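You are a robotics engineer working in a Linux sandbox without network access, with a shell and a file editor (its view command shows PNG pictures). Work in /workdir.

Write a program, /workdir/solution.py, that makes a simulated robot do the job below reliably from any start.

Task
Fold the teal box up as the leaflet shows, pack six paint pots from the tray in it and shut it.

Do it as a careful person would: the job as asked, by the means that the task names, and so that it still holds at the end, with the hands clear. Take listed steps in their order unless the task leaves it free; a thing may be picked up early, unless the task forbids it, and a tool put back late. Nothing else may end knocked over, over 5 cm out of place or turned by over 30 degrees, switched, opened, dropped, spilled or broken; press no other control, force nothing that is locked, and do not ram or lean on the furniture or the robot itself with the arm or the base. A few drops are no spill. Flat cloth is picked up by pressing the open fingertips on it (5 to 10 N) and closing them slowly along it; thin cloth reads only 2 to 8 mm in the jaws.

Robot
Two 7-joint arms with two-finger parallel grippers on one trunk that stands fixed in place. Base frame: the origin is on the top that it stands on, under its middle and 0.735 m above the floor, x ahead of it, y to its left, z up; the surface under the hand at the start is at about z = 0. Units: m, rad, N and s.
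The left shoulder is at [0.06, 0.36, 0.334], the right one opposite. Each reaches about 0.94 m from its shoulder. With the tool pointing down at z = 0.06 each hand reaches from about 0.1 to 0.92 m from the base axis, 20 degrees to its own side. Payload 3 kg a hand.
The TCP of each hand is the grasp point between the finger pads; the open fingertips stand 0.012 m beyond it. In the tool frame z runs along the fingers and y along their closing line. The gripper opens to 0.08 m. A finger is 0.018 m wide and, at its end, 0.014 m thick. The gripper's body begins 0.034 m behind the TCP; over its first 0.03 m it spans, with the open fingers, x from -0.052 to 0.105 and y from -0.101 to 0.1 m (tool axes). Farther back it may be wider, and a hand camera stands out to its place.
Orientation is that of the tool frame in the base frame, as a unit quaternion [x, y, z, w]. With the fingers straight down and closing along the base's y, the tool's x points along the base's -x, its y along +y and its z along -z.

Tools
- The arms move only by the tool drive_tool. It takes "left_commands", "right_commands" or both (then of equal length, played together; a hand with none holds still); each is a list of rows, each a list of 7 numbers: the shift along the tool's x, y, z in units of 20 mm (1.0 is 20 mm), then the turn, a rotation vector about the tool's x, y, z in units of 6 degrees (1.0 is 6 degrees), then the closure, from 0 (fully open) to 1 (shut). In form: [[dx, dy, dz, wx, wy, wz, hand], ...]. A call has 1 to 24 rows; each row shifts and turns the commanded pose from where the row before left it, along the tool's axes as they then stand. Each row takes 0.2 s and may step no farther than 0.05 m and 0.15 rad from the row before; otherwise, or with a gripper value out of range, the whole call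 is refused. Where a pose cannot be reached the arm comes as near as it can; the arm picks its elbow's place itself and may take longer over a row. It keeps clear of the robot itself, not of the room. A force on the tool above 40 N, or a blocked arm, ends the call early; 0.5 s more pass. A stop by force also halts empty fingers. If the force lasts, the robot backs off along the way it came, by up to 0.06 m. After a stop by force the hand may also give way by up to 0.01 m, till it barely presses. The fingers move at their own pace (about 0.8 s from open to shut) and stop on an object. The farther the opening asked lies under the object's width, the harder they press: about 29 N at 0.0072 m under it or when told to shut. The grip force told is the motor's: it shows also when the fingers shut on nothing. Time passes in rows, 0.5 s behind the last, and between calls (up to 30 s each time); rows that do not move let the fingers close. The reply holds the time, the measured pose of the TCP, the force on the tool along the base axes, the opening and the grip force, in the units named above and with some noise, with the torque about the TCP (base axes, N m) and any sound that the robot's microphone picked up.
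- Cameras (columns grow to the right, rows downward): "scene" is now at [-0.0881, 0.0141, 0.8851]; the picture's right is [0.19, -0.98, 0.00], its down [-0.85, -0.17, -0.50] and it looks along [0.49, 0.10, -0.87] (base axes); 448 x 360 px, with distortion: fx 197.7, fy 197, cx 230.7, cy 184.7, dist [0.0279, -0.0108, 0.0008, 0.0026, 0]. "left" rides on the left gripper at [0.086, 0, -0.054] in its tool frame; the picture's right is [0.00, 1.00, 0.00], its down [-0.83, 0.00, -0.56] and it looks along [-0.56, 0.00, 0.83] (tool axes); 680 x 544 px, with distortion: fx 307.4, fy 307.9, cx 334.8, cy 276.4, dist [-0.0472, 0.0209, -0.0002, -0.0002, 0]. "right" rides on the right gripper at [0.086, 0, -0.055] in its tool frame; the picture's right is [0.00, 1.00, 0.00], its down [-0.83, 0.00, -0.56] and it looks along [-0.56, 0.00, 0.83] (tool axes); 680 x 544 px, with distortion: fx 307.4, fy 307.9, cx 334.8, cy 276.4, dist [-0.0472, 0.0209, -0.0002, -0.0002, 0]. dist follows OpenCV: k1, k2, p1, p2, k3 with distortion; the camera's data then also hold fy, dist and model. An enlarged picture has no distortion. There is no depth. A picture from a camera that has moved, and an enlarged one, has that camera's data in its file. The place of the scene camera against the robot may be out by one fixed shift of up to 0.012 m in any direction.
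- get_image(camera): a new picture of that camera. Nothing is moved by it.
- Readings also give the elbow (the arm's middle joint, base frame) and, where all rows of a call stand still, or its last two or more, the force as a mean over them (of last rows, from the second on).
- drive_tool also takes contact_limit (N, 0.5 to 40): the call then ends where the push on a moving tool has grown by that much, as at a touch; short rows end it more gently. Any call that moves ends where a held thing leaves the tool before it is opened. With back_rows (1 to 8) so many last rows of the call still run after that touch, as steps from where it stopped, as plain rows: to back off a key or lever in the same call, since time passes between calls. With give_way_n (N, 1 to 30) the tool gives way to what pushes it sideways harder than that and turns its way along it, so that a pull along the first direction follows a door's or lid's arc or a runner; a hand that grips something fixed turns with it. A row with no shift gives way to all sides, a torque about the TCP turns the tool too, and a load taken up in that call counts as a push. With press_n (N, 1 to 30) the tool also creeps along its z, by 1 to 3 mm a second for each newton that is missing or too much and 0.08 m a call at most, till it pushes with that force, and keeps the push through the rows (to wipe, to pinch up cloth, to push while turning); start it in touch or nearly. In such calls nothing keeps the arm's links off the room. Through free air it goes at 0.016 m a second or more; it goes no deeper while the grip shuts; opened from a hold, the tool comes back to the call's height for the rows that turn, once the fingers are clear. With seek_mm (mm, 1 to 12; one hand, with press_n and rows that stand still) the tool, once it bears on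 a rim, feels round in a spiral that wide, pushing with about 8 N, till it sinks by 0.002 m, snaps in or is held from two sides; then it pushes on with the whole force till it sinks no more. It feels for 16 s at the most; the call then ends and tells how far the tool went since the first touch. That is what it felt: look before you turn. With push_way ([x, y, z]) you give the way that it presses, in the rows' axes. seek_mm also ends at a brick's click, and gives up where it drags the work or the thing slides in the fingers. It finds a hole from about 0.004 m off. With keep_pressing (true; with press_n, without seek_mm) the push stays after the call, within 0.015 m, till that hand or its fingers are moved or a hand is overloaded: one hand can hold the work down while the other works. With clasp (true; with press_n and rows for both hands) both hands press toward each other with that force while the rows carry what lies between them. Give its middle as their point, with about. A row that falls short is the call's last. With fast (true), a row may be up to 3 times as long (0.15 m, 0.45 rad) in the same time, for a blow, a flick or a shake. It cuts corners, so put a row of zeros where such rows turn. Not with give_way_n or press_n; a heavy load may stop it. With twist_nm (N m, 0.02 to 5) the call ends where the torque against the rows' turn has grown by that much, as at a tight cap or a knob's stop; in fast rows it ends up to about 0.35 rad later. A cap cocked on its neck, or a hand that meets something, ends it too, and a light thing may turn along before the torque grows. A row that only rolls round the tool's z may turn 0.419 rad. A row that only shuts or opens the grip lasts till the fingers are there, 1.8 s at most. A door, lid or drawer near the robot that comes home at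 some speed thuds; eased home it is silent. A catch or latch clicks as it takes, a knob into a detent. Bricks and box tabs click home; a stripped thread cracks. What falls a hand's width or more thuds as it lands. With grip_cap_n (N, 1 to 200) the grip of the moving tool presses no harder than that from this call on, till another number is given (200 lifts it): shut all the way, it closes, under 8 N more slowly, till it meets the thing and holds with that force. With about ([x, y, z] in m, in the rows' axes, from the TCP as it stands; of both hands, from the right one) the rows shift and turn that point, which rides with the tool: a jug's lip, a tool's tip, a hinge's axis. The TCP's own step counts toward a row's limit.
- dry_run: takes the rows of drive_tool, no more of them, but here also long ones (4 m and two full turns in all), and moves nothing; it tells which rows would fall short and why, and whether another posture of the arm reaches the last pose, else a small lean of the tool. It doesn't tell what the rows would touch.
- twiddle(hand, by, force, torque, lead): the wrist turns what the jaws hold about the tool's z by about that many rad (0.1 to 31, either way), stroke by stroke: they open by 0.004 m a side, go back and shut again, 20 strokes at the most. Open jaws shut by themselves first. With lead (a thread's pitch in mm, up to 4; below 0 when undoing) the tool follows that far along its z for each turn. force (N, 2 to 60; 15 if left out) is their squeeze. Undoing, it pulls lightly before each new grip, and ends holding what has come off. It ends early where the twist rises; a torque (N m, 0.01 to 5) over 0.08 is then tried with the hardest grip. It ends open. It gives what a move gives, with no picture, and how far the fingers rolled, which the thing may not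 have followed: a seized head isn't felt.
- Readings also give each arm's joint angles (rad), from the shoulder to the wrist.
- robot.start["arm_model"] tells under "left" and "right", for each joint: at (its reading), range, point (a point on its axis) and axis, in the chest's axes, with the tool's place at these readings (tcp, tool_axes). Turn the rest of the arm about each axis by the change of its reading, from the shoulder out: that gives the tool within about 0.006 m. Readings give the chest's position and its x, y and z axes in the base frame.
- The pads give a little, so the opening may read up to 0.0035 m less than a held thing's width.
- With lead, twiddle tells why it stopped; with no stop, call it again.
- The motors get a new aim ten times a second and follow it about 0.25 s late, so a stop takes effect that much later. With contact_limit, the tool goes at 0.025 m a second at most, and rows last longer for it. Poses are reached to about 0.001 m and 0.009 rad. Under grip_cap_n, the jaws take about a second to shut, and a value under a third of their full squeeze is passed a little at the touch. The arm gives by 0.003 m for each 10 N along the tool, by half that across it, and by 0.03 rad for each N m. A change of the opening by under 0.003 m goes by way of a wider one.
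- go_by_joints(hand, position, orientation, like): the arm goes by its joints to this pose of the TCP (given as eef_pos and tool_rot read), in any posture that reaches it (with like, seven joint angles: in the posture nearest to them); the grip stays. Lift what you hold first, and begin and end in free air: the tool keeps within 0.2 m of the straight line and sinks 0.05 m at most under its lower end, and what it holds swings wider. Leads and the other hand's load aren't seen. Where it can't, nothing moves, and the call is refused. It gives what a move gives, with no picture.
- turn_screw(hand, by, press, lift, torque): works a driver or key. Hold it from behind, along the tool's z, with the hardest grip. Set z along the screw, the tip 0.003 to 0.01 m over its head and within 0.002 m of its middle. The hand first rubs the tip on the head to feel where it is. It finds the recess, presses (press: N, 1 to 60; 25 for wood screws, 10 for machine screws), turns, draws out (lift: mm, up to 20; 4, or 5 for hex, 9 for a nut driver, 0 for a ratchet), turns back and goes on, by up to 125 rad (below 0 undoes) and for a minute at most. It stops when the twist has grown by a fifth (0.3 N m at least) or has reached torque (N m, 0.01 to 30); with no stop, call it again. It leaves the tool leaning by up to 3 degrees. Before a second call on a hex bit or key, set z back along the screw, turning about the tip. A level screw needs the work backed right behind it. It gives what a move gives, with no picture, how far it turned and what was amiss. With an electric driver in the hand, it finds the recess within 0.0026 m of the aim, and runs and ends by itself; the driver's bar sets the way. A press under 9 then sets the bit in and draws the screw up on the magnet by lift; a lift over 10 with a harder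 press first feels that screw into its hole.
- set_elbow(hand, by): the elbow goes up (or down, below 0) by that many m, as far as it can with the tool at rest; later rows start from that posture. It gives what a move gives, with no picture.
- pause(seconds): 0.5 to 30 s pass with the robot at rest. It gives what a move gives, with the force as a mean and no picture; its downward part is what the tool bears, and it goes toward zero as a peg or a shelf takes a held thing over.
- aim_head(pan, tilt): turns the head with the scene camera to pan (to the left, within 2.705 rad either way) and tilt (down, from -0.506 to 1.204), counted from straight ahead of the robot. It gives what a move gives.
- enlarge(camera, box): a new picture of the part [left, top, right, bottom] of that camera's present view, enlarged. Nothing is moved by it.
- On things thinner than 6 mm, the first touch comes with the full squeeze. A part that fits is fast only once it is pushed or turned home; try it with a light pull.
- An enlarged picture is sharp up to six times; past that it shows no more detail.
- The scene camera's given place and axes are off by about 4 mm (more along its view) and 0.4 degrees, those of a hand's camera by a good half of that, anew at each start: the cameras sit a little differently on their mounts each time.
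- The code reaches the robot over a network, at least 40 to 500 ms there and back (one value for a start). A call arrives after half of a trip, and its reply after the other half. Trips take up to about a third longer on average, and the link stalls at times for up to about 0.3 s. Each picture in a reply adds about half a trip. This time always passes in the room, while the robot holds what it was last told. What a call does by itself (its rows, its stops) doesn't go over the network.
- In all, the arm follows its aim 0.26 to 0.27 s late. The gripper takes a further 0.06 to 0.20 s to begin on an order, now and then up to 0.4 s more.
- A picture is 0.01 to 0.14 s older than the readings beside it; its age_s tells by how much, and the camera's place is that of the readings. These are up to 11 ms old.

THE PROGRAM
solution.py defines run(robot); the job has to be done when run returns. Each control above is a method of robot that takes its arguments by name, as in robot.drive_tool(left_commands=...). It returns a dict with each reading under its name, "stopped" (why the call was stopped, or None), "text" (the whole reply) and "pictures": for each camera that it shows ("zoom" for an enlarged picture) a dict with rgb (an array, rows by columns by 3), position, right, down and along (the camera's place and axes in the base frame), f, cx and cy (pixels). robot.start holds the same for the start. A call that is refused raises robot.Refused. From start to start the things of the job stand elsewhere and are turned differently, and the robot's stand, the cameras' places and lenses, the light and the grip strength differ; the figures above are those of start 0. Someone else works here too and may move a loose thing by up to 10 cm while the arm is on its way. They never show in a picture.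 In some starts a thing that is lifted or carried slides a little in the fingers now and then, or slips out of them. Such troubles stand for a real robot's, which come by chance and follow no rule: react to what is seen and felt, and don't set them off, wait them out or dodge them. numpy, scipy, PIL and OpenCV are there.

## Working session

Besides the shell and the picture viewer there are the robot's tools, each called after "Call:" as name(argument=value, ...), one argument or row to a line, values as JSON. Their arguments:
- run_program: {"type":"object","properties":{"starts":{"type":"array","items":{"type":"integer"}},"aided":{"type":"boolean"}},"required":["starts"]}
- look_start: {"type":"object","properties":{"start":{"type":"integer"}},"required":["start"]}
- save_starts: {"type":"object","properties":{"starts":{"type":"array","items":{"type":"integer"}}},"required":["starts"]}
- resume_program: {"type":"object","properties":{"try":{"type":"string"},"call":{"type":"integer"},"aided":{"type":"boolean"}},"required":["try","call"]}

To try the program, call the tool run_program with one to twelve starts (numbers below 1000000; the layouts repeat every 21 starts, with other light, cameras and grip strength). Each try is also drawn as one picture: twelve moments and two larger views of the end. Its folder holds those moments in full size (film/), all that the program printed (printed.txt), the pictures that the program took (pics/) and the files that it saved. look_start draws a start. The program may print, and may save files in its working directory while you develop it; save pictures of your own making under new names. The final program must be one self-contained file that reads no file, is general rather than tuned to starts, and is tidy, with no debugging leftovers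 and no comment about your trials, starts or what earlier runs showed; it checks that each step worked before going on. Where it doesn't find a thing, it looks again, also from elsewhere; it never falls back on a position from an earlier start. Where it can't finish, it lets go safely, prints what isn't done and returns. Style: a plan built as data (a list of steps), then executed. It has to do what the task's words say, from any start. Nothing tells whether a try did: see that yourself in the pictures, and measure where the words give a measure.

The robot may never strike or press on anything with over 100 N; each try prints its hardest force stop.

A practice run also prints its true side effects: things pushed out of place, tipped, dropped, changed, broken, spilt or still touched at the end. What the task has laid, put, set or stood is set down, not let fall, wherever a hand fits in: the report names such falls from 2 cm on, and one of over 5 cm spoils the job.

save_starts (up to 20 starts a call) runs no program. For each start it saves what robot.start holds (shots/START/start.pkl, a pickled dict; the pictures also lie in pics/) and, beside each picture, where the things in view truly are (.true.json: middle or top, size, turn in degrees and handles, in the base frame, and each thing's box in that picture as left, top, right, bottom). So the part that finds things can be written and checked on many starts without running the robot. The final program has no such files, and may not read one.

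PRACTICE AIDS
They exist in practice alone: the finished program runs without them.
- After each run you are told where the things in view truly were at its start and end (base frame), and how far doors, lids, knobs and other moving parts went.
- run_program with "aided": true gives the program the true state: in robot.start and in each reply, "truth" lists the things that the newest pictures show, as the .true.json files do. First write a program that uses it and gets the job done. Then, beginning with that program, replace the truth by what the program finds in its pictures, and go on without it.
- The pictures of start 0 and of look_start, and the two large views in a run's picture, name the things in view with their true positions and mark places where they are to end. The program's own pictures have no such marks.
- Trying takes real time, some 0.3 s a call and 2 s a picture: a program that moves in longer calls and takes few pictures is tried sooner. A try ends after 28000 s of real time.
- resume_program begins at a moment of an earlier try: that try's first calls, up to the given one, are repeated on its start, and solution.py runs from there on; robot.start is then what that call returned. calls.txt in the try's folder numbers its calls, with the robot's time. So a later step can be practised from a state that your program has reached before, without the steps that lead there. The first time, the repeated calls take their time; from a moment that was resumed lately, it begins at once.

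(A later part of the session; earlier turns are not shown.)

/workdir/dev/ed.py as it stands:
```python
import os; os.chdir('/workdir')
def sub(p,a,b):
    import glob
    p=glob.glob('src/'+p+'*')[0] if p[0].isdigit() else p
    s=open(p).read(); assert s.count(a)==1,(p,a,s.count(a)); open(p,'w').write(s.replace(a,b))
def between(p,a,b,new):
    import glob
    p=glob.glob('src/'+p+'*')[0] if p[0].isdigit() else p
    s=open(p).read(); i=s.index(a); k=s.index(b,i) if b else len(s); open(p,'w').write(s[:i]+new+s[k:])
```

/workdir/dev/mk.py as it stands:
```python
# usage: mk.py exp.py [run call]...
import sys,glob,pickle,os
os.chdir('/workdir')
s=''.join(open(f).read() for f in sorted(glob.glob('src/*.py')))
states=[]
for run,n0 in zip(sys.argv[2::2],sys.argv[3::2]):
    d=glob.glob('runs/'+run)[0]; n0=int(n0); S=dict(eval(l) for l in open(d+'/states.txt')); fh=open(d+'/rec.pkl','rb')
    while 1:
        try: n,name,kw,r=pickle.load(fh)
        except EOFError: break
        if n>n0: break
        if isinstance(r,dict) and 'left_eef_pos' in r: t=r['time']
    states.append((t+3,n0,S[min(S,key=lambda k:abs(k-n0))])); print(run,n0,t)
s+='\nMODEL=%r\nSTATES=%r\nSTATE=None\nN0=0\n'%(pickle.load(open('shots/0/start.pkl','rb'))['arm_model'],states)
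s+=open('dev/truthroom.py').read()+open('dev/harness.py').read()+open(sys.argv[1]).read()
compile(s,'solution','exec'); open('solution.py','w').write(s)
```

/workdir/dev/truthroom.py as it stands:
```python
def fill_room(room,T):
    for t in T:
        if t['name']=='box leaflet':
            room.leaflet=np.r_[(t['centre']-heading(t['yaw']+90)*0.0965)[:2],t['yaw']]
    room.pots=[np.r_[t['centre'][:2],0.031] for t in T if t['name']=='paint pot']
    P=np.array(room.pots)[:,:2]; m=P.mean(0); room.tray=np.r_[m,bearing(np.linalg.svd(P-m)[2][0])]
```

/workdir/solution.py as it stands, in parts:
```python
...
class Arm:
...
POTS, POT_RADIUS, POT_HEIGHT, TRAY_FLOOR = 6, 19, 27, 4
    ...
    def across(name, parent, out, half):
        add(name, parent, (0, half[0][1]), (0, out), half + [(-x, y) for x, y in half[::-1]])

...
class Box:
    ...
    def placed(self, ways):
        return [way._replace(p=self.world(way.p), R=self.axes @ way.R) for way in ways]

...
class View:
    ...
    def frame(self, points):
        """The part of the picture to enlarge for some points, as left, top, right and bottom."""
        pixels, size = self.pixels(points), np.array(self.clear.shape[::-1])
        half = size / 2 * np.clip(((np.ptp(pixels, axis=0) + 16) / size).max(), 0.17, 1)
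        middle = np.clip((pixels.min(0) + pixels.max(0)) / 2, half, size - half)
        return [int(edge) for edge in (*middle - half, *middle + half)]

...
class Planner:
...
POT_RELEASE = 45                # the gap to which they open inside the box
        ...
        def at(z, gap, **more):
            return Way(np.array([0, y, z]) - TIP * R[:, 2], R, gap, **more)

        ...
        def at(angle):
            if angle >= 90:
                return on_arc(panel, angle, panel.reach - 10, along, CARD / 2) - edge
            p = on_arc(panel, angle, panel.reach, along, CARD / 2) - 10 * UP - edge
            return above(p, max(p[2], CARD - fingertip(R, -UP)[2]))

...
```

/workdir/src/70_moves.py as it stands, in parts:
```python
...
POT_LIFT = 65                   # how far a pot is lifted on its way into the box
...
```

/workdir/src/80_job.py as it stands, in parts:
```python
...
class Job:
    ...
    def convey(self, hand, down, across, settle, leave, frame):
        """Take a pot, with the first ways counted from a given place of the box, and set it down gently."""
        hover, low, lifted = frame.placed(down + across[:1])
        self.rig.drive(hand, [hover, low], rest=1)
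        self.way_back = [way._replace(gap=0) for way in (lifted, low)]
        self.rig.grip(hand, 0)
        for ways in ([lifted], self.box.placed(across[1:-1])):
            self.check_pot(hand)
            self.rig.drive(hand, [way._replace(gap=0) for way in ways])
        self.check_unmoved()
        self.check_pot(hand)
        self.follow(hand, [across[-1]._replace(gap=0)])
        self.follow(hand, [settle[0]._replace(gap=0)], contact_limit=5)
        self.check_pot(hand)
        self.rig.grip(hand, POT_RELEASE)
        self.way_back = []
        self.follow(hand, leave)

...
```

```bash
cd /workdir; sed -n 278,403p src/70_moves.py; cat src/50_rig.py; sed -n 1,60p src/20_arm.py
```

```text
def next_spot(packed, rng):
    """Where the next pot goes and the jaws' bearing there, in the roomiest packing of all that are still to come."""
    jaws, tips = corners(finger_blocks(POT_RELEASE)) * (1, 1, 0), finger_blocks(POT_RELEASE)[[0, 3]]

    def gaps(spots):
        places, found = [np.append(place[:2], 0) for place in packed], []
        for x, y, closing in spots.reshape(-1, 3):
            place, R = np.array([x, y, 0]), turn(UP, closing - 90)
            others = np.reshape(places, (-1, 3)) - place
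            found += [INSIDE - abs(place + jaws @ R.T).max(0)[:2], INSIDE - POT_RADIUS - 8 - abs(place[:2]),
                      length(others) - 2 * POT_RADIUS - 1, *(block_distance(others @ R, *tip) - POT_RADIUS for tip in tips)]
            places.append(place)
        return np.concatenate(found)

    def improved(spots):
        return optimize.minimize(lambda v: -v[-1], np.append(spots, 0), method="SLSQP", options={"maxiter": 30, "ftol": 0.01},
                                 constraints={"type": "ineq", "fun": lambda v: gaps(v[:-1]) - v[-1]}).x[:-1]

    best = improved(PACKING[len(packed):])
    for _ in range(15):
        if gaps(best).min() < 2:
            guess = rng.uniform((-50, -38, 0), (50, 38, 180), (POTS - len(packed), 3))
            best = max(best, improved(guess), key=lambda spots: gaps(spots).min())
    return best[:3]


def pot_path(start, end, beyond, gap, cost):
    """The jaws take a pot, lift it just over the walls and set it down.

    Each end is a point that lies some way beyond the fingertips, followed by the jaws' bearing and their lean there.
    """
    def at(share, rise, gap, speed=0.12, folds=AS_IT_IS):
        *point, closing, lean = start + share * change
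        R = pointing_down(closing) @ turn(Y, lean)
        return Way(point + rise * UP - (TIP + beyond) * R[:, 2], R, gap, speed, folds)

    change = np.subtract(end, start)
    change[3] = wrap(change[3])
    down, leave = [at(0, POT_LIFT, gap), at(0, 0, gap, 0.06)], [at(1, POT_LIFT, POT_RELEASE, folds=None)]
    across = [at(share, POT_LIFT, 2 * POT_RADIUS) for share in (0, 0.33, 0.67, 1)] + [at(1, 10, 2 * POT_RADIUS, 0.06, None)]
    return Path([down, across, [at(1, 0, POT_RELEASE, 0.01)], leave], cost + abs(change[3]) / 400 + (60 - gap) / 12, False)


def pot_paths(lid, goal, bearings, leans=(0, -10, 10)):
    """A standing pot is taken by its lid and set down with the jaws turned to one of some bearings."""
    paths = []
    for take, put, lean, gap in itertools.product(range(0, 360, 20), bearings, leans, (60, 48)):
        below = (POT_GRASP + 8 - abs(lean) / 5) * UP
        paths.append(pot_path((*lid - below, take, lean), (*goal - below, put, lean), 8, gap, abs(lean) / 20))
    return paths


def righting_paths(middle, axis, spots, rng):
    """A fallen pot is brought to one of some spots, if possible turned so far that it settles a quarter turn more upright."""
    paths = []
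    for spot in spots:
        take = bearing(axis) + rng.choice(range(0, 360, 15 if axis[2] else 90))
        put, (first, last) = rng.uniform(0, 360), rng.choice([(-24, 48), (48, -24), (-8, 50), (0, 0), (12, 12)])
        upright = (turn(Y, last - first) @ (axis @ pointing_down(take))) @ -UP
        height = abs(upright) * POT_HEIGHT / 2 + np.sqrt(max(1 - upright ** 2, 0)) * POT_RADIUS - 2
        if first == last or upright - axis[2] > 0.6:
            paths.append(pot_path((*middle, take, first), (*above(spot, height), put, last), -6, rng.choice((60, 52, 44)),
                                  4 * (first == last)))
    return paths


def nudge_paths(top):
    """The fingertips press on the top of a pot in the box and draw it toward the middle."""
    paths, shift = [], -15 * unit(top * (1, 1, 0))
    for closing, lean in itertools.product(range(0, 360, 20), (0, -12, 12)):
        R = pointing_down(closing) @ turn(Y, lean)
        p = top - fingertip(R, -UP)
        down = [Way(above(p), R, folds=AS_IT_IS), Way(p + 4 * UP, R, 0, 0.05, AS_IT_IS)]
        leave = [Way(above(p + shift), R, folds=AS_IT_IS)]
        paths.append(Path([down, [Way(p + shift, R, 0, DRAG_SPEED)], leave], lean_cost(lean * X), False))
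    return paths


def taken_along(boxes, way):
    """A tool pose that goes along with the box to each of its later places, in the frame of the first."""
    return [way._replace(p=boxes[0].local(box.world(way.p)), R=boxes[0].axes.T @ box.axes @ way.R) for box in boxes[1:]]


def drag_paths(boxes, rng, count=500):
    """Both open fingertips press on flat card and take it through a series of places.

    The table rubs at the corners of the panel pressed on, so the card turns along best under tips near those.
    """
    first, last = boxes[0], boxes[-1]
    flat = [PANELS[name].outline[:, :2] for name, (R, _) in first.frames().items() if R[2, 2] > 0.999 and len(PANELS[name].outline) == 4]
    low, high = np.array([np.sort(outline, axis=0)[1:3] for outline in flat]).swapaxes(0, 1)
    twist, paths = np.radians(abs(last.place[2] - first.place[2])), []
    while len(paths) < count:
        R, p = pointing_down(rng.uniform(0, 360)), np.append(rng.uniform(low.min(0), high.max(0)), CARD)
        tips = p + np.outer((-1, 1), R[:, 1]) * (WIDE_OPEN + FINGER_THICKNESS) / 2
        inside = np.minimum(tips[:, None, :2] - low, high - tips[:, None, :2]).min(2)
        if inside.max(1).min() < 12:
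            continue
        on = inside.argmax(1)
        spread = ((tips[:, :2] - low[on]) * (high[on] - tips[:, :2])).sum(1) * twist ** 2
        slip = np.mean(spread / (spread + (length(last.world(tips) - first.world(tips)) / MM) ** 2 + 1))
        lean = rng.choice((-7, 7, -20, 20))
        R = R @ turn(Y, lean)
        p = p - fingertip(R, -UP)
        down = [Way(above(p), R, WIDE_OPEN, folds=AS_IT_IS), Way(p + 10 * UP, R, WIDE_OPEN),
                Way(p + 3 * UP, R, WIDE_OPEN, 0.02, AS_IT_IS)]
        along = taken_along(boxes, Way(p, R, WIDE_OPEN, DRAG_SPEED, AS_IT_IS))
        paths.append(Path([down, along, taken_along(boxes, down[0])[-1:]], 5 * slip + lean_cost(lean * X), False))
    return paths


def carry_paths(boxes):
    """The jaws pinch a standing wall and slide the box through a series of places."""
    first, paths, height = boxes[0], [], 28
    walls = [PANELS[name] for name in ("left side", "right side") if first.folds[name] > 55]
    if first.folds["wall top"] > 70:
        walls, height = walls + [PANELS["front wall"]._replace(hinge=RIM_Y * Y)], CARD + POT_HEIGHT + 6
    for wall, along in itertools.product(walls, (-30, 0, 30)):
        for R, cost in facing(wall, (0,), (0, -18, 18), (0,)):
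            p = above(wall.hinge + along * np.cross(wall.out, UP), height) - TIP * R[:, 2]
            down = [Way(q, R, 56, folds=AS_IT_IS) for q in (above(p), p)]
            slide = taken_along(boxes, Way(p, R, 0, 0.07, AS_IT_IS))
            paths.append(Path([down, slide, taken_along(boxes, Way(above(p), R, 40, folds=AS_IT_IS))[-1:]], cost))
    return paths


# ---------------------------------------------------------------- driving the robot

MOST_ROWS = 24


class Rig:
    """Turns tool poses into the robot's rows, and keeps track of what each hand was last told."""

    def __init__(self, robot):
        self.robot, self.now, self.heard = robot, robot.start, ""
        self.aim = {hand: self.pose(hand) for hand in HANDS}
        self.gap = {hand: min(self.opening(hand), WIDE_OPEN) for hand in HANDS}

    def pose(self, hand):
        return np.array(self.now[hand + "_eef_pos"]), Rotation.from_quat(self.now[hand + "_tool_rot"]).as_matrix()

    def joints(self, hand):
        return np.array(self.now[hand + "_joint angles"])

    def force(self, hand):
        return np.array(self.now.get(hand + "_mean force", self.now[hand + "_force"]))

    def opening(self, hand):
        return self.now[hand + "_opening"] / MM

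    def squeezes(self, hand):
        return self.opening(hand) > max(self.gap[hand], 0.5) + 1 and self.now[hand + "_grip_force"] > 5

    def take(self, reply, may_stop=False):
        self.now = reply
        self.heard += str(reply.get("heard", ""))
        if reply["stopped"]:
            self.aim = {hand: self.pose(hand) for hand in HANDS}
            if not may_stop:
                raise Failed(reply["stopped"])

    def row(self, hand, shift=(0, 0, 0), rotation=(0, 0, 0)):
        closure = np.clip(1 - self.gap[hand] / WIDE_OPEN, 0, 1)
        return [float(v) for v in (*np.divide(shift, 0.02), *np.degrees(rotation) / 6, closure)]

    def send(self, hand, rows, may_stop=False, **options):
        for i in range(0, len(rows), MOST_ROWS):
            self.take(self.robot.drive_tool(**{hand + "_commands": rows[i:i + MOST_ROWS]}, **options),
                      may_stop or "contact_limit" in options)
            if self.now["stopped"]:
                return
        if "press_n" in options:
            self.aim[hand] = self.pose(hand)
        self.check_aim(hand)

    def rows(self, hand, start, way, count):
        """So many equal rows from one pose to another."""
        (p, R), rotation = start[:2], Rotation.from_matrix(start[1].T @ way.R).as_rotvec() / count
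        return [self.row(hand, (way.p - p) / count @ R @ Rotation.from_rotvec(rotation * i).as_matrix(), rotation)
                for i in range(count)]

    def drive(self, hand, ways, rest=0, **options):
        rows = []
        for way in ways:
            p, R = self.aim[hand]
            self.aim[hand], self.gap[hand] = (way.p, way.R), way.gap
            steps = length(way.p - p) / (0.2 * way.speed), Rotation.from_matrix(R.T @ way.R).magnitude() / 0.12
            rows += self.rows(hand, (p, R), way, int(np.ceil(max(*steps, 0.5))))
        try:
            self.send(hand, rows + [self.row(hand)] * rest, **options)
        except Failed as stop:
            if not any(self.gap[each] and f"({each} hand): the held thing left" in str(stop) for each in HANDS):
                raise                       # only out of jaws that are ajar is card meant to slide
            passed = np.argmin([length(way.p - self.aim[hand][0]) for way in ways])
            self.drive(hand, ways[passed + 1:] or ways[-1:], rest, **options)

    def reaches(self, plans):
        """Whether the robot agrees that each hand gets through its ways, one hand after the other."""
        rows, parts = {hand + "_commands": [] for hand in plans}, min(MOST_ROWS // sum(map(len, plans.values())), 3)
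        for hand, ways in plans.items():
            own = [row for start, way in zip([self.aim[hand]] + ways, ways) for row in self.rows(hand, start, way, parts)]
            for each in plans:
                rows[each + "_commands"] += own if each == hand else [self.row(each)] * len(own)
        misses = re.findall(r"short by ([\d.]+) m and ([\d.]+) rad", self.robot.dry_run(**rows)["text"])
        return all(float(metres) < 0.002 and float(radians) < 0.04 for metres, radians in misses)

    def shift(self, hand, by, speed=0.12, **options):
        p, R = self.aim[hand]
        self.drive(hand, [Way(p + by, R, self.gap[hand], speed, None)], **options)

    def lift(self, hand, to):
        """Go straight up to a height from a pose in which the arm may be bent by its own push."""
        p, R = self.aim[hand]
        count = int(np.ceil((to - p[2]) / 0.024))
        if count > 0:
            self.take(self.robot.drive_tool(**{hand + "_commands": [self.row(hand, (to - p[2]) / count * UP @ R)] * count}))
            self.aim[hand] = self.pose(hand)

    def grip(self, hand, gap, **options):
        self.gap[hand] = gap
        self.send(hand, [self.row(hand)], **options)

    def downward(self, hand):
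        return [float(v) for v in -UP @ self.aim[hand][1]]

    def press(self, hand, newtons):
        for may_stop in (True, True, False):
            self.send(hand, [self.row(hand)] * 3, may_stop, press_n=newtons, push_way=self.downward(hand), keep_pressing=True)
            if not self.now["stopped"]:
                return

    def bear(self, hand, gaps, newtons, shift=np.zeros(3), count=12):
        """Keep a hard push on while the jaws go from one gap to another and the tool shifts. A stop only ends this one push."""
        options = {"press_n": newtons, "keep_pressing": True} if newtons else {}
        rows = []
        for self.gap[hand] in np.linspace(*gaps, count):
            rows.append(self.row(hand, shift @ self.aim[hand][1] / count))
        self.take(self.robot.drive_tool(**{hand + "_commands": rows}, **options), may_stop=True)
        self.aim[hand] = self.pose(hand)

    def swing(self, hand, arm, q):
        """Go to a posture by the joints; False if the robot will not."""
        (p,), (R,) = arm.tool_pose(q[None])
        try:
            self.take(self.robot.go_by_joints(hand=hand, position=p.tolist(), like=q.tolist(),
                                              orientation=Rotation.from_matrix(R).as_quat().tolist()))
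        except self.robot.Refused:
            return False
        self.aim[hand] = p, R
        self.check_aim(hand)
        return True

    def check_aim(self, hand):
        if length(self.pose(hand)[0] - self.aim[hand][0]) > 0.014:
            self.aim[hand] = self.pose(hand)
            raise Failed(f"the {hand} hand fell short of its aim")


# ---------------------------------------------------------------- shape and kinematics of the arms

TIP, FINGER_THICKNESS, WIDE_OPEN = 12.3, 14, 80
HAND_BLOCKS = np.array([                    # opposite corners in the tool frame
    [(-19, -101, -50), (19, 101, -34)], [(-28, -102, -100), (28, 102, -50)], [(-52, -18, -80), (-26, 18, -43)],
    [(73, -22, -84), (111, 22, -46)], [(0, -15, -110), (100, 15, -76)], [(-42, -42, -300), (42, 42, -100)]], float)
HAND_BALLS = np.array(                      # centre and radius in the tool frame
    [[0, y, -67, 33] for y in (-74, -37, 0, 37, 74)]
    + [[-33, 0, -62, 25], [92, 0, -65, 27], [58, 0, -90, 20], [0, -60, -128, 30], [0, 60, -128, 30],
       [0, 0, -125, 46], [0, 0, -165, 47], [0, 0, -207, 49], [0, 0, -250, 49]]) * MM
FINGER_BALLS = [(7, 5, 13), (10, -8, 14), (14, -20, 16), (15, -32, 18)]       # outward from the pad, along the tool, radius


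def finger_blocks(gap):
    pad = gap / 2
    one = np.array([[(-9, pad, -5), (9, pad + 14, TIP)], [(-10, pad, -15), (10, pad + 19, -5)],
                    [(-10, pad, -34), (10, pad + 25, -15)]])
    return np.sort(np.concatenate([one, one * (1, -1, 1)]), axis=1)


def corners(blocks):
    return np.array([c for low, high in blocks for c in itertools.product(*zip(low, high))])


def finger_corners(gaps):
    shut = corners(finger_blocks(0))
    return shut + gaps[:, None, None] * (corners(finger_blocks(1)) - shut)


def fingertip(R, way, gap=0, side=None):
    """The point of the fingertips (or of one side's) that lies farthest along a direction, from the TCP."""
    points = np.array([(sx * x, sy * (gap / 2 + y), z) for x, z in ((6.5, TIP), (9, TIP - 2.5)) for sx in (-1, 1)
                       for y in (0, FINGER_THICKNESS) for sy in ((side,) if side else (-1, 1))]) @ R.T
    reach = points @ way
    return points[reach > reach.max() - 0.1].mean(0)


def angle_about(axis, u, v):
    return np.arctan2(np.cross(u, v) @ axis, np.sum(u * v, -1) - (u @ axis) * (v @ axis))


def angles_about(outer, inner, u, v, sign):
    """Angles about two axes at right angles that take u to v."""
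    along_outer, along_inner = v @ outer, u @ inner
    rest = np.sum(v * v, -1) - along_outer ** 2 - along_inner ** 2
    across = sign * np.sqrt(np.where(rest < 0, np.nan, rest))
    between = sum(a[..., None] * b for a, b in
                  ((along_outer, outer), (along_inner, inner), (across, np.cross(outer, inner))))
    return angle_about(outer, between, v), angle_about(inner, u, between)


def apply(R, v):
    return (R @ v[..., None])[..., 0]


def inverse(R):
    return np.swapaxes(R, -1, -2)
```

```bash
cd /workdir; python3 - <<'E'
exec(open('/workdir/dev/ed.py').read())
sub('70','''    down, leave = [at(0, POT_LIFT, gap), at(0, 0, gap, 0.06)], [at(1, POT_LIFT, POT_RELEASE, folds=None)]
''','''    down = [at(0, POT_LIFT, gap), at(0, 0, gap, 0.06), at(0, 0, POT_HEIGHT)]     # the closing jaws must not catch a wall
    leave = [at(1, POT_LIFT, POT_RELEASE, folds=None)]
''')
sub('80','hover, low, lifted = frame.placed(down + across[:1])','hover, low, _, lifted = frame.placed(down + across[:1])')
E
python3 dev/mk.py dev/x.py 092_start74 672; tail -5 solution.py
```

```text
092_start74 672 1164.1
    pickle.dump(dict(views=V,pots=P,mounts=j.eyes.mounts,place=j.box.place,folds=j.box.folds,tray=j.room.tray,leaflet=j.room.leaflet),open('fallen.pkl','wb'))
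def main(j):
    for g,n in [((50,-62),24),(('pot',20,10),25),((0,-85),26)]:
        drop(j,g); j.withdraw(); raw(j,'dropped'); j.attempt(Step('survey','survey')); raw(j,'surveyed'); j.steps(n,n+1); raw(j,'packed')
    j.steps(27)
```

Call:
resume_program(
  try="092_start74",
  call=672,
  aided=true,
)

```text
start 74: the program ran to its end; ended at 4951 s after 1449 calls; force stops 0; side effects: none; picture: runs/099_start74/film.png
truly, at the start (base frame, m): teal box middle [0.196, 0.149, 0.002], turned -61.0 degrees; paint pot middle [0.165, -0.119, 0.018], turned -57.0 degrees; teal box inside top [0.197, 0.15, 0.003], turned -61.0 degrees; paint pot middle [0.257, -0.151, 0.018], turned -55.0 degrees; paint pot middle [0.101, -0.149, 0.018], turned -85.0 degrees; paint pot middle [0.13, -0.21, 0.018], turned -71.0 degrees; paint pot middle [0.193, -0.181, 0.018], turned -83.0 degrees; paint pot middle [0.228, -0.09, 0.018], turned -69.0 degrees; box leaflet middle [0.641, 0.166, 0.133], turned -101.0 degrees; folded blue t-shirt middle [0.326, -0.467, 0.031], turned -89.0 degrees; folded green t-shirt middle [0.328, -0.463, 0.01], turned -91.0 degrees; teal box right lid wing middle [0.421, 0.161, 0.002], turned to 0.0 degrees (shut 90.0, open 0.0); teal box right back ear middle [0.338, 0.103, 0.002], turned to 0.0 degrees (shut 90.0, open 0.0); teal box lid flap middle [0.451, 0.291, 0.002], turned to 0.0 degrees (shut 90.0, open 0.0)
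truly, at the end (base frame, m): teal box middle [0.369, 0.122, 0.002], turned 2.0 degrees; paint pot middle [0.339, 0.159, 0.017], turned -66.0 degrees; teal box inside top [0.369, 0.124, 0.003], turned 2.0 degrees; paint pot middle [0.319, 0.122, 0.017], turned 97.0 degrees; paint pot middle [0.364, 0.122, 0.017], turned -49.0 degrees; paint pot middle [0.342, 0.087, 0.017], turned -106.0 degrees; paint pot middle [0.4, 0.104, 0.017], turned -53.0 degrees; paint pot middle [0.412, 0.144, 0.017], turned -155.0 degrees; folded blue t-shirt middle [0.326, -0.467, 0.031], turned -89.0 degrees; folded green t-shirt middle [0.328, -0.463, 0.01], turned -91.0 degrees; teal box back wall middle [0.366, 0.2, 0.027], turned to 87.5 degrees (shut 90.0, open 0.0); teal box right back ear middle [0.422, 0.198, 0.027], turned to 89.6 degrees (shut 90.0, open 0.0); teal box left back ear middle [0.311, 0.193, 0.027], turned to 89.6 degrees (shut 90.0, open 0.0)
truly, parts that move: teal box right lid wing turns from 90 (shut) to 0 (open) degrees: 0 at the start, 0 to 89 on the way, 88.6 at the end; teal box right back ear turns from 90 (shut) to 0 (open) degrees: 0 at the start, 0 to 90.7 on the way, 89.6 at the end; teal box lid flap turns from 90 (shut) to 0 (open) degrees: 0 at the start, 0 to 111 on the way, 87.1 at the end; teal box wall top turns from 90 (shut) to 0 (open) degrees: 86 at the start, 85.8 to 86 on the way, 85.8 at the end; teal box inner wall turns from 90 (shut) to 0 (open) degrees: 93.2 at the start, 93.2 to 93.3 on the way, 93.3 at the end; teal box front wall turns from 90 (shut) to 0 (open) degrees: 89.4 at the start, 89.4 to 90.5 on the way, 89.4 at the end; teal box left side turns from 90 (shut) to 0 (open) degrees: 89.1 at the start, 89.1 to 89.3 on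 the way, 89.3 at the end; teal box left back ear turns from 90 (shut) to 0 (open) degrees: 91.8 at the start, 89.6 to 91.8 on the way, 89.6 at the end
Trying to pack pot 4: a pot is not where it was
Trying to pack pot 5: a pot is not where it was
Trying to pack pot 5: a pot is not where it was
Trying to pack pot 5: a pot is not where it was
Trying to pack pot 5: a pot is not where it was
Trying to pack pot 5: a pot is not where it was
Trying to pack pot 5: a pot is not where it was
Trying to pack pot 5: a pot is not where it was
Trying to pack pot 6: the jaws do not hold the pot
Trying to pack pot 6: a pot is not where it was
Trying to pack pot 6: a pot is not where it was
Trying to shut the lid and see that it stays so with the hands away: the lid stands 79 degrees open
```

```bash
cd /workdir; grep -n "RAW\|FALLEN\|!!\|GAVE\|stopped" runs/099_start74/log.txt | cut -c1-260
```

```text
16:  RAW dropped [([-28, 36, 17], 0), ([-50, 0, 17], 0), ([-5, -3, 17], 0), ([49, -46, 22], 86), ([-270, -267, 18], 0), ([-241, -328, 18], 0)]
54:  FALLEN [ 48. -44.  22.] [0.02 1.   0.  ] 1.69 views 10
93:  RAW surveyed [([-29, 38, 17], 0), ([-51, 2, 17], 0), ([-6, -1, 17], 0), ([40, -42, 22], 86), ([-271, -265, 18], 0), ([-242, -326, 18], 0)]
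100:!! Trying to pack pot 4: a pot is not where it was
140:  FALLEN [ 40. -41.  22.] [0.01 1.   0.  ] 1.72 views 10
187:  FALLEN [ 35. -42.  22.] [0.01 1.   0.  ] 1.76 views 11
199:966 t2029 l [  46.9 -181.5   24.7] F [ 0.4 -1.   0.7] M  o36.4 h0 stopped in row 5 (left hand): the force on the tool changed by as much as was asked; the commanded pose now lies on the row's line, as far along as the tool got
240:  FALLEN [  47. -180.   18.] [0.09 1.   0.  ] 1.7 views 11
268:1071 t2284 r [-29.5 -36.9  30.7] F [-0.4  1.2  0.1] M  o36.6 h-0 stopped in row 5 (right hand): the force on the tool changed by as much as was asked; the commanded pose now lies on the row's line, as far along as the tool got
274:  RAW packed [([-29, 37, 17], 0), ([-50, 1, 17], 0), ([-6, -1, 17], 0), ([-29, -34, 17], 0), ([-272, -266, 18], 0), ([-243, -327, 18], 0)]
301:  RAW dropped [([-29, 37, 17], 0), ([-50, 1, 17], 0), ([-6, -1, 17], 0), ([-29, -34, 17], 0), ([-208, -291, 23], 86), ([-244, -328, 18], 0)]
336:  RAW surveyed [([-29, 38, 17], 0), ([-50, 2, 17], 0), ([-6, 0, 17], 0), ([-29, -33, 17], 0), ([-209, -290, 23], 86), ([-245, -327, 18], 0)]
344:!! Trying to pack pot 5: a pot is not where it was
388:!! Trying to pack pot 5: a pot is not where it was
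433:!! Trying to pack pot 5: a pot is not where it was
477:!! Trying to pack pot 5: a pot is not where it was
521:!! Trying to pack pot 5: a pot is not where it was
565:!! Trying to pack pot 5: a pot is not where it was
614:!! Trying to pack pot 5: a pot is not where it was
615:GAVE UP
619:  RAW packed [([-29, 38, 17], 0), ([-50, 2, 17], 0), ([-6, 0, 17], 0), ([-29, -33, 17], 0), ([-209, -290, 23], 86), ([-245, -327, 18], 0)]
630:  RAW dropped [([-29, 38, 17], 0), ([-50, 2, 17], 0), ([-6, 0, 17], 0), ([-29, -33, 17], 0), ([-209, -290, 23], 86), ([-1, -216, 14], 0)]
661:  RAW surveyed [([-29, 38, 17], 0), ([-50, 2, 17], 0), ([-6, 0, 17], 0), ([-29, -33, 17], 0), ([-208, -290, 23], 86), ([0, -216, 14], 0)]
672:!! Trying to pack pot 6: the jaws do not hold the pot
755:1815 t4199 r [40.  17.8 32. ] F [-1.1 -1.1 -0.5] M  o36.4 h0 stopped in row 5 (right hand): the force on the tool changed by as much as was asked; the commanded pose now lies on the row's line, as far along as the tool got
800:!! Trying to pack pot 6: a pot is not where it was
849:!! Trying to pack pot 6: a pot is not where it was
892:  FALLEN [-208. -290.   22.] [0.71 0.71 0.  ] 1.9 views 10
925:2071 t4855 r [ 30.4 -23.   32.3] F [-0.7  0.3  0.5] M  o36.5 h-1 stopped in row 5 (right hand): the force on the tool changed by as much as was asked; the commanded pose now lies on the row's line, as far along as the tool got
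931:  RAW packed [([-29, 37, 17], 0), ([-50, 1, 17], 0), ([-6, -1, 17], 0), ([-29, -34, 17], 0), ([30, -21, 17], 0), ([43, 19, 17], 0)]
952:2103 t4914 l [ 39.1 -41.8 101.9] F [-0.3 -3.   2.3] M  o36.0 h11 stopped in row 2 (left hand): the held thing left the tool; the commanded pose is now the measured one
954:2105 t4918 l [ 40.1 -47.7  87.9] F [-0.4 -2.8  2. ] M  o33.2 h11 stopped in row 3 (left hand): the held thing left the tool; the commanded pose is now the measured one
966:!! Trying to shut the lid and see that it stays so with the hands away: the lid stands 79 degrees open
```

```bash
cd /workdir; sed -n '56,100p;301,390p;661,676p;931,975p' runs/099_start74/log.txt | grep -v swing | cut -c1-220
```

```text
  opt r c0.00 p[ 37. -34.] cam-170 lean[-0. -0.] gap0
    V757  a0.92 n383 d0.6 [373. 116.  -0.] e[0.6 0.  0.1] 
758 t1432 r [ 47.7 -44.7  55.8] F [-0.4 -0.5 -0.9] M  o0.0 h-1
759 t1434 r [ 48.1 -44.   53.3] F [-0.3 -0.1  2.6] M  o0.0 h0
760 t1436 r [ 37.  -34.4  53.6] F [-0.2 -2.   5.4] M  o0.2 h-0
761 t1438 r [ 36.  -34.8  95.5] F [ 0.7  0.1 -0.3] M  o0.0 h1
    pots False [[-271, -265], [-50, 2], [-29, 37], [-242, -326], [-6, -1]] [0.8 0.8 1.2 0.4 0.1]
765 t1443 r [ 36.  -35.1 160.7] F [ 0.2 -0.1 -1.4] M  o0.0 h1
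    pots False [[-271, -265], [-50, 2], [-29, 37], [-242, -326], [-6, -1]] [0.8 0.8 1.2 0.4 0.1]
  opt l c0.06 p[-191. -263.] cam180 lean[-0. -0.] gap0
    pots False [[-271, -265], [-50, 2], [-29, 37], [-242, -326], [-6, -1]] [0.8 0.8 1.2 0.4 0.1]
  opt r c1.26 p[-111. -183.] cam180 lean[-0. -0.] gap0
    pots False [[-271, -265], [-50, 2], [-29, 37], [-242, -326], [-6, -1]] [0.8 0.8 1.2 0.4 0.1]
  opt l c0.01 p[0. 0.] cam180 lean[-0. -0.] gap0
    pots False [[-271, -265], [-50, 2], [-29, 37], [-242, -326], [-6, -1]] [0.8 0.8 1.2 0.4 0.1]
  opt r c0.00 p[0. 0.] cam180 lean[-0. -0.] gap0
    pots False [[-271, -265], [-50, 2], [-29, 37], [-242, -326], [-6, -1]] [0.8 0.8 1.2 0.4 0.1]
  opt l c0.06 p[-191. -263.] cam-0 lean[-0. -0.] gap0
    pots False [[-271, -265], [-50, 2], [-29, 37], [-242, -326], [-6, -1]] [0.8 0.8 1.2 0.4 0.1]
  opt r c1.26 p[-111. -183.] cam-0 lean[-0. -0.] gap0
    pots True [[-50, 1], [-5, -1], [-29, 37], [-271, -265], [-242, -327], [-82, -46]] [ 1.4  0.5  1.7  0.5  0.4 56.9]
  RAW surveyed [([-29, 38, 17], 0), ([-51, 2, 17], 0), ([-6, -1, 17], 0), ([40, -42, 22], 86), ([-271, -265, 18], 0), ([-242, -326, 18], 0)]
    pots True [[-51, 1], [-271, -264], [-242, -326], [-30, 38], [-6, 0], [-82, -46]] [ 1.1  0.9  0.4  1.2  0.8 56.9]
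  opt r c0.39 p[-82. -46.] cam-90 lean[-0. -0.] gap38
814 t1580 r [-81.5 -45.6  93.8] F [0.1 0.  0.1] M  o60.1 h-0
    V818  a0.91 n363 d0.6 [372. 116.  -0.] e[ 0.3  0.8 -0.1] 
    pots False [[-51, 0], [-270, -265], [-241, -327], [-30, 37], [-6, -1], [-81, -46]] [ 1.1  0.9  0.4  1.2  0.8 56.9]
!! Trying to pack pot 4: a pot is not where it was
  RAW dropped [([-29, 37, 17], 0), ([-50, 1, 17], 0), ([-6, -1, 17], 0), ([-29, -34, 17], 0), ([-208, -291, 23], 86), ([-244, -328, 18], 0)]
    V1109  a0.91 n374 d0.7 [373. 116.   0.] e[1.  0.2 0. ] 
    pots False [[-29, 38], [-50, 2], [-6, 0], [-29, -33], [-244, -326]] [0.  0.  0.  0.  1.4]
    pots False [[-29, 38], [-50, 2], [-6, 0], [-29, -33], [-244, -326]] [0.  0.  0.  0.  1.4]
  opt l c0.07 p[-193. -264.] cam180 lean[-0. -0.] gap0
1117 t2363 l [-192.7 -263.5  190.6] F [-0.1  0.1  0.1] M  o0.0 h0
    pots False [[-29, 38], [-50, 2], [-6, 0], [-29, -33], [-244, -326]] [0.  0.  0.  0.  1.4]
  opt r c1.26 p[-113. -184.] cam180 lean[-0. -0.] gap0
1125 t2382 r [-113.1 -183.4  190.2] F [-0.1  0.1  0.1] M  o0.3 h0
    pots False [[-29, 38], [-50, 2], [-6, 0], [-29, -33], [-244, -326]] [0.  0.  0.  0.  1.4]
  opt l c0.01 p[ 0. -0.] cam180 lean[-0. -0.] gap0
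    pots False [[-29, 38], [-50, 2], [-6, 0], [-29, -33], [-244, -326]] [0.  0.  0.  0.  1.4]
  opt r c0.00 p[ 0. -0.] cam180 lean[-0. -0.] gap0
    pots False [[-29, 38], [-50, 2], [-6, 0], [-29, -33], [-244, -326]] [0.  0.  0.  0.  1.4]
  opt l c0.06 p[-193. -264.] cam-0 lean[-0. -0.] gap0
    pots False [[-29, 38], [-50, 2], [-6, 0], [-29, -33], [-244, -326]] [0.  0.  0.  0.  1.4]
  opt r c1.26 p[-113. -184.] cam-0 lean[-0. -0.] gap0
    pots False [[-29, 38], [-50, 2], [-6, 0], [-29, -33], [-244, -326]] [0.  0.  0.  0.  1.4]
  opt l c0.01 p[ 0. -0.] cam-0 lean[-0. -0.] gap0
    pots True [[-50, 2], [-29, -34], [-29, 37], [-245, -327], [-6, -1], [-193, -276]] [ 0.1  0.3  0.6  0.3  0.5 20.8]
  RAW surveyed [([-29, 38, 17], 0), ([-50, 2, 17], 0), ([-6, 0, 17], 0), ([-29, -33, 17], 0), ([-209, -290, 23], 86), ([-245, -327, 18], 0)]
    pots True [[-5, 0], [-29, -33], [-29, 37], [-50, 2], [-193, -276], [-245, -327]] [ 0.9  0.4  0.6  0.3 20.8  0.3]
  opt l c0.14 p[-193. -276.] cam30 lean[-0. -0.] gap38
1169 t2518 l [-192.8 -276.1   93.3] F [ 0.  -0.3 -0. ] M  o60.2 h0
    V1172 UNSURE a0.79 n57 d2.9 [374. 117.   0.] e[1.5 0.7 0.5] 
    pots False [[-5, 0], [-29, -33], [-29, 37], [-50, 2], [-193, -276], [-245, -327]] [ 0.9  0.4  0.6  0.3 20.8  0.3]
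!! Trying to pack pot 5: a pot is not where it was
1174 t2522 l [-194.3 -275.9  160.2] F [ 0.   0.2 -0.9] M  o60.2 h0
    V1181  a0.92 n374 d0.7 [373. 116.   0.] e[0.8 0.2 0. ] 
    pots False [[-5, 0], [-29, -33], [-29, 37], [-50, 2], [-193, -276], [-245, -327]] [ 0.9  0.4  0.6  0.3 20.8  0.3]
    pots False [[-5, 0], [-29, -33], [-29, 37], [-50, 2], [-193, -276], [-245, -327]] [ 0.9  0.4  0.6  0.3 20.8  0.3]
  opt l c0.06 p[-193. -263.] cam180 lean[-0. -0.] gap0
1189 t2544 l [-192.6 -263.7  190. ] F [-0.2  0.1  0. ] M  o0.0 h-0
    pots False [[-5, 0], [-29, -33], [-29, 37], [-50, 2], [-193, -276], [-245, -327]] [ 0.9  0.4  0.6  0.3 20.8  0.3]
  opt r c1.26 p[-113. -183.] cam180 lean[-0. -0.] gap0
    pots False [[-5, 0], [-29, -33], [-29, 37], [-50, 2], [-193, -276], [-245, -327]] [ 0.9  0.4  0.6  0.3 20.8  0.3]
  opt l c0.01 p[0. 0.] cam180 lean[-0. -0.] gap0
    pots False [[-5, 0], [-29, -33], [-29, 37], [-50, 2], [-193, -276], [-245, -327]] [ 0.9  0.4  0.6  0.3 20.8  0.3]
  opt r c0.00 p[0. 0.] cam180 lean[-0. -0.] gap0
    pots False [[-5, 0], [-29, -33], [-29, 37], [-50, 2], [-193, -276], [-245, -327]] [ 0.9  0.4  0.6  0.3 20.8  0.3]
  opt l c0.06 p[-193. -263.] cam-0 lean[-0. -0.] gap0
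    pots False [[-5, 0], [-29, -33], [-29, 37], [-50, 2], [-193, -276], [-245, -327]] [ 0.9  0.4  0.6  0.3 20.8  0.3]
  opt r c1.26 p[-113. -183.] cam-0 lean[-0. -0.] gap0
    pots False [[-5, 0], [-29, -33], [-29, 37], [-50, 2], [-193, -276], [-245, -327]] [ 0.9  0.4  0.6  0.3 20.8  0.3]
  opt l c0.01 p[0. 0.] cam-0 lean[-0. -0.] gap0
    pots True [[-50, 2], [-29, -34], [-29, 37], [-244, -328], [-6, -1], [-194, -275]] [ 0.3  0.3  0.7  0.5  0.4 20.9]
    pots True [[-5, 0], [-29, -33], [-29, 37], [-50, 2], [-245, -327], [-194, -275]] [ 0.9  0.5  0.5  0.5  0.5 21. ]
  opt l c0.20 p[-194. -275.] cam-170 lean[-0. -0.] gap38
1239 t2698 l [-193.6 -274.8   93.5] F [-0.1 -0.1 -0.1] M  o59.4 h-0
    V1242  a0.78 n102 d1.8 [373. 116.  -0.] e[ 0.4  0.2 -0.2] 
    pots False [[-5, 0], [-28, -33], [-28, 37], [-49, 2], [-242, -328], [-191, -276]] [ 0.9  0.5  0.5  0.5  0.5 21. ]
!! Trying to pack pot 5: a pot is not where it was
1244 t2703 l [-191.9 -275.1  159.4] F [ 1.  -0.5 -0.4] M  o59.4 h0
  RAW surveyed [([-29, 38, 17], 0), ([-50, 2, 17], 0), ([-6, 0, 17], 0), ([-29, -33, 17], 0), ([-208, -290, 23], 86), ([0, -216, 14], 0)]
    pots False [[-50, 2], [-29, -34], [-29, 37], [-6, -1], [-193, -276], [-4, -216]] [ 0.5  0.5  0.9  0.4 20.6  3.5]
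    pots True [[-30, -35], [-51, 0], [-194, -276], [-30, 37], [-6, -1], [-3, -215]] [ 0.4  1.7 20.5  0.9  0.4  2.6]
  opt r c0.03 p[  -3. -215.] cam30 lean[-0. -0.] gap38
1675 t3811 r [  -2.4 -214.9   93.2] F [-0.2 -0.   0. ] M  o60.3 h-0
    V1679  a0.91 n388 d0.6 [373. 116.   0.] e[ 0.9 -0.   0. ] 
    pots True [[2, -214], [-30, -35], [-51, 1], [-193, -276], [-30, 38], [-6, 0]] [ 2.9  0.4  1.7 20.5  0.9  0.4]
1681 t3817 r [   1.9 -215.6   28.5] F [-0.6  0.  -1.1] M  o60.3 h-1
1682 t3818 r [   1.9 -215.5   28.5] F [0.1 0.  0.2] M  o0.0 h0
!! Trying to pack pot 6: the jaws do not hold the pot
1683 t3820 r [   2.4 -213.8  160.4] F [-0.2  0.1  0.5] M  o0.0 h-0
    V1689  a0.92 n374 d0.7 [373. 116.   0.] e[0.8 0.2 0. ] 
    pots False [[2, -215], [-30, -35], [-51, 0], [-193, -276], [-30, 37], [-6, -1]] [ 2.9  0.4  1.7 20.5  0.9  0.4]
  RAW packed [([-29, 37, 17], 0), ([-50, 1, 17], 0), ([-6, -1, 17], 0), ([-29, -34, 17], 0), ([30, -21, 17], 0), ([43, 19, 17], 0)]
  opt r c1.25 p[-75. -85.] cam-143 lean[-37. -14.] gap0
  opt l c0.78 p[ 40. 239.] cam-0 lean[-0. 44.] gap80
2087 t4885 r [-75.  -85.6 154.7] F [-0.1  0.1 -0.3] M  o0.2 h0
2088 t4887 l [ 39.9 278.1 177.6] F [-0.1  0.   0.1] M  o80.0 h-0
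    V2092  a0.88 n575 d0.4 [372. 117.   0.] e[0.4 0.7 0. ] 
2093 t4892 r [-73.8 -85.   71.9] F [ 0.3 -0.  -1.3] M  o0.2 h-0
2094 t4893 r [-73.7 -84.6  69. ] F [ 0.1 -1.3  6.5] M  o0.2 h0
2095 t4899 l [ 40.6 110.7 191.9] F [-0.3  1.3  0.1] M  o80.0 h11
2096 t4903 l [ 40.2 -63.7 116.5] F [ 0.7 -0.   1.1] M  o80.0 h12
2097 t4905 l [ 39.3 -46.8 111.6] F [0.2 0.6 0.8] M  o63.8 h12
2098 t4907 l [ 40.2 -48.8 107.6] F [-0.2 -0.9  1.8] M  o63.8 h12
2099 t4908 l [ 39.7 -47.2 105.9] F [ 0.2 -0.4  0. ] M  o57.9 h11
2100 t4910 l [ 40.1 -46.3 102.7] F [-0.9 -1.1  0.2] M  o51.1 h11
2101 t4911 l [ 40.3 -43.8 103. ] F [ 0.1 -2.3  1.5] M  o42.3 h10
2102 t4913 l [ 39.7 -40.9 101.6] F [-0.6 -0.5  1.2] M  o32.1 h11
2103 t4914 l [ 39.1 -41.8 101.9] F [-0.3 -3.   2.3] M  o36.0 h11 stopped in row 2 (left hand): the held thing left the tool; the commanded pose is now the measured one
2104 t4916 l [ 39.9 -44.3  94.1] F [-0.8 -2.5  1.1] M  o33.1 h12
2105 t4918 l [ 40.1 -47.7  87.9] F [-0.4 -2.8  2. ] M  o33.2 h11 stopped in row 3 (left hand): the held thing left the tool; the commanded pose is now the measured one
2106 t4919 l [ 40.2 -47.5  85.1] F [ 0.1 -2.7  2.3] M  o32.9 h12
2107 t4920 r [-74.8 -85.2  75.8] F [ 0.5 -0.2  0.2] M  o0.2 h1
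2108 t4921 r [-100.2  -96.   104.3] F [-0.1 -0.2  0.7] M  o0.2 h1
2109 t4924 l [ 40.1 -59.   68.8] F [ 0.1 -0.   2. ] M  o55.9 h0
2110 t4927 l [ 41.9 -58.5 289.2] F [-0.6 -0.3 -0.3] M  o55.9 h-0
2111 t4929 r [-99.4 -94.3 155.7] F [0.  0.9 1.2] M  o0.2 h0
    V2116  a0.73 n200 d0.9 [370. 122.   2.] e[1.3 0.4 0. ] BW=89 LID=12(-81) FLAP=74(-14) RBE=100(+10) 
!! Trying to shut the lid and see that it stays so with the hands away: the lid stands 79 degrees open
    V2120  a0.87 n160 d0.9 [370. 122.   2.] e[1.2 0.3 0.1] LID=92 FLAP=89 RBE=100(+10) 
    V2121  a0.86 n159 d0.9 [370. 122.   2.] e[1.2 0.3 0.1] LID=92 RBE=100(+10) 
== 27 shut the lid and see that it stays so with the hands away call 2121 real 5660 cpu 1979
== 28 bring the hands clear call 2121 real 5660 cpu 1979
```

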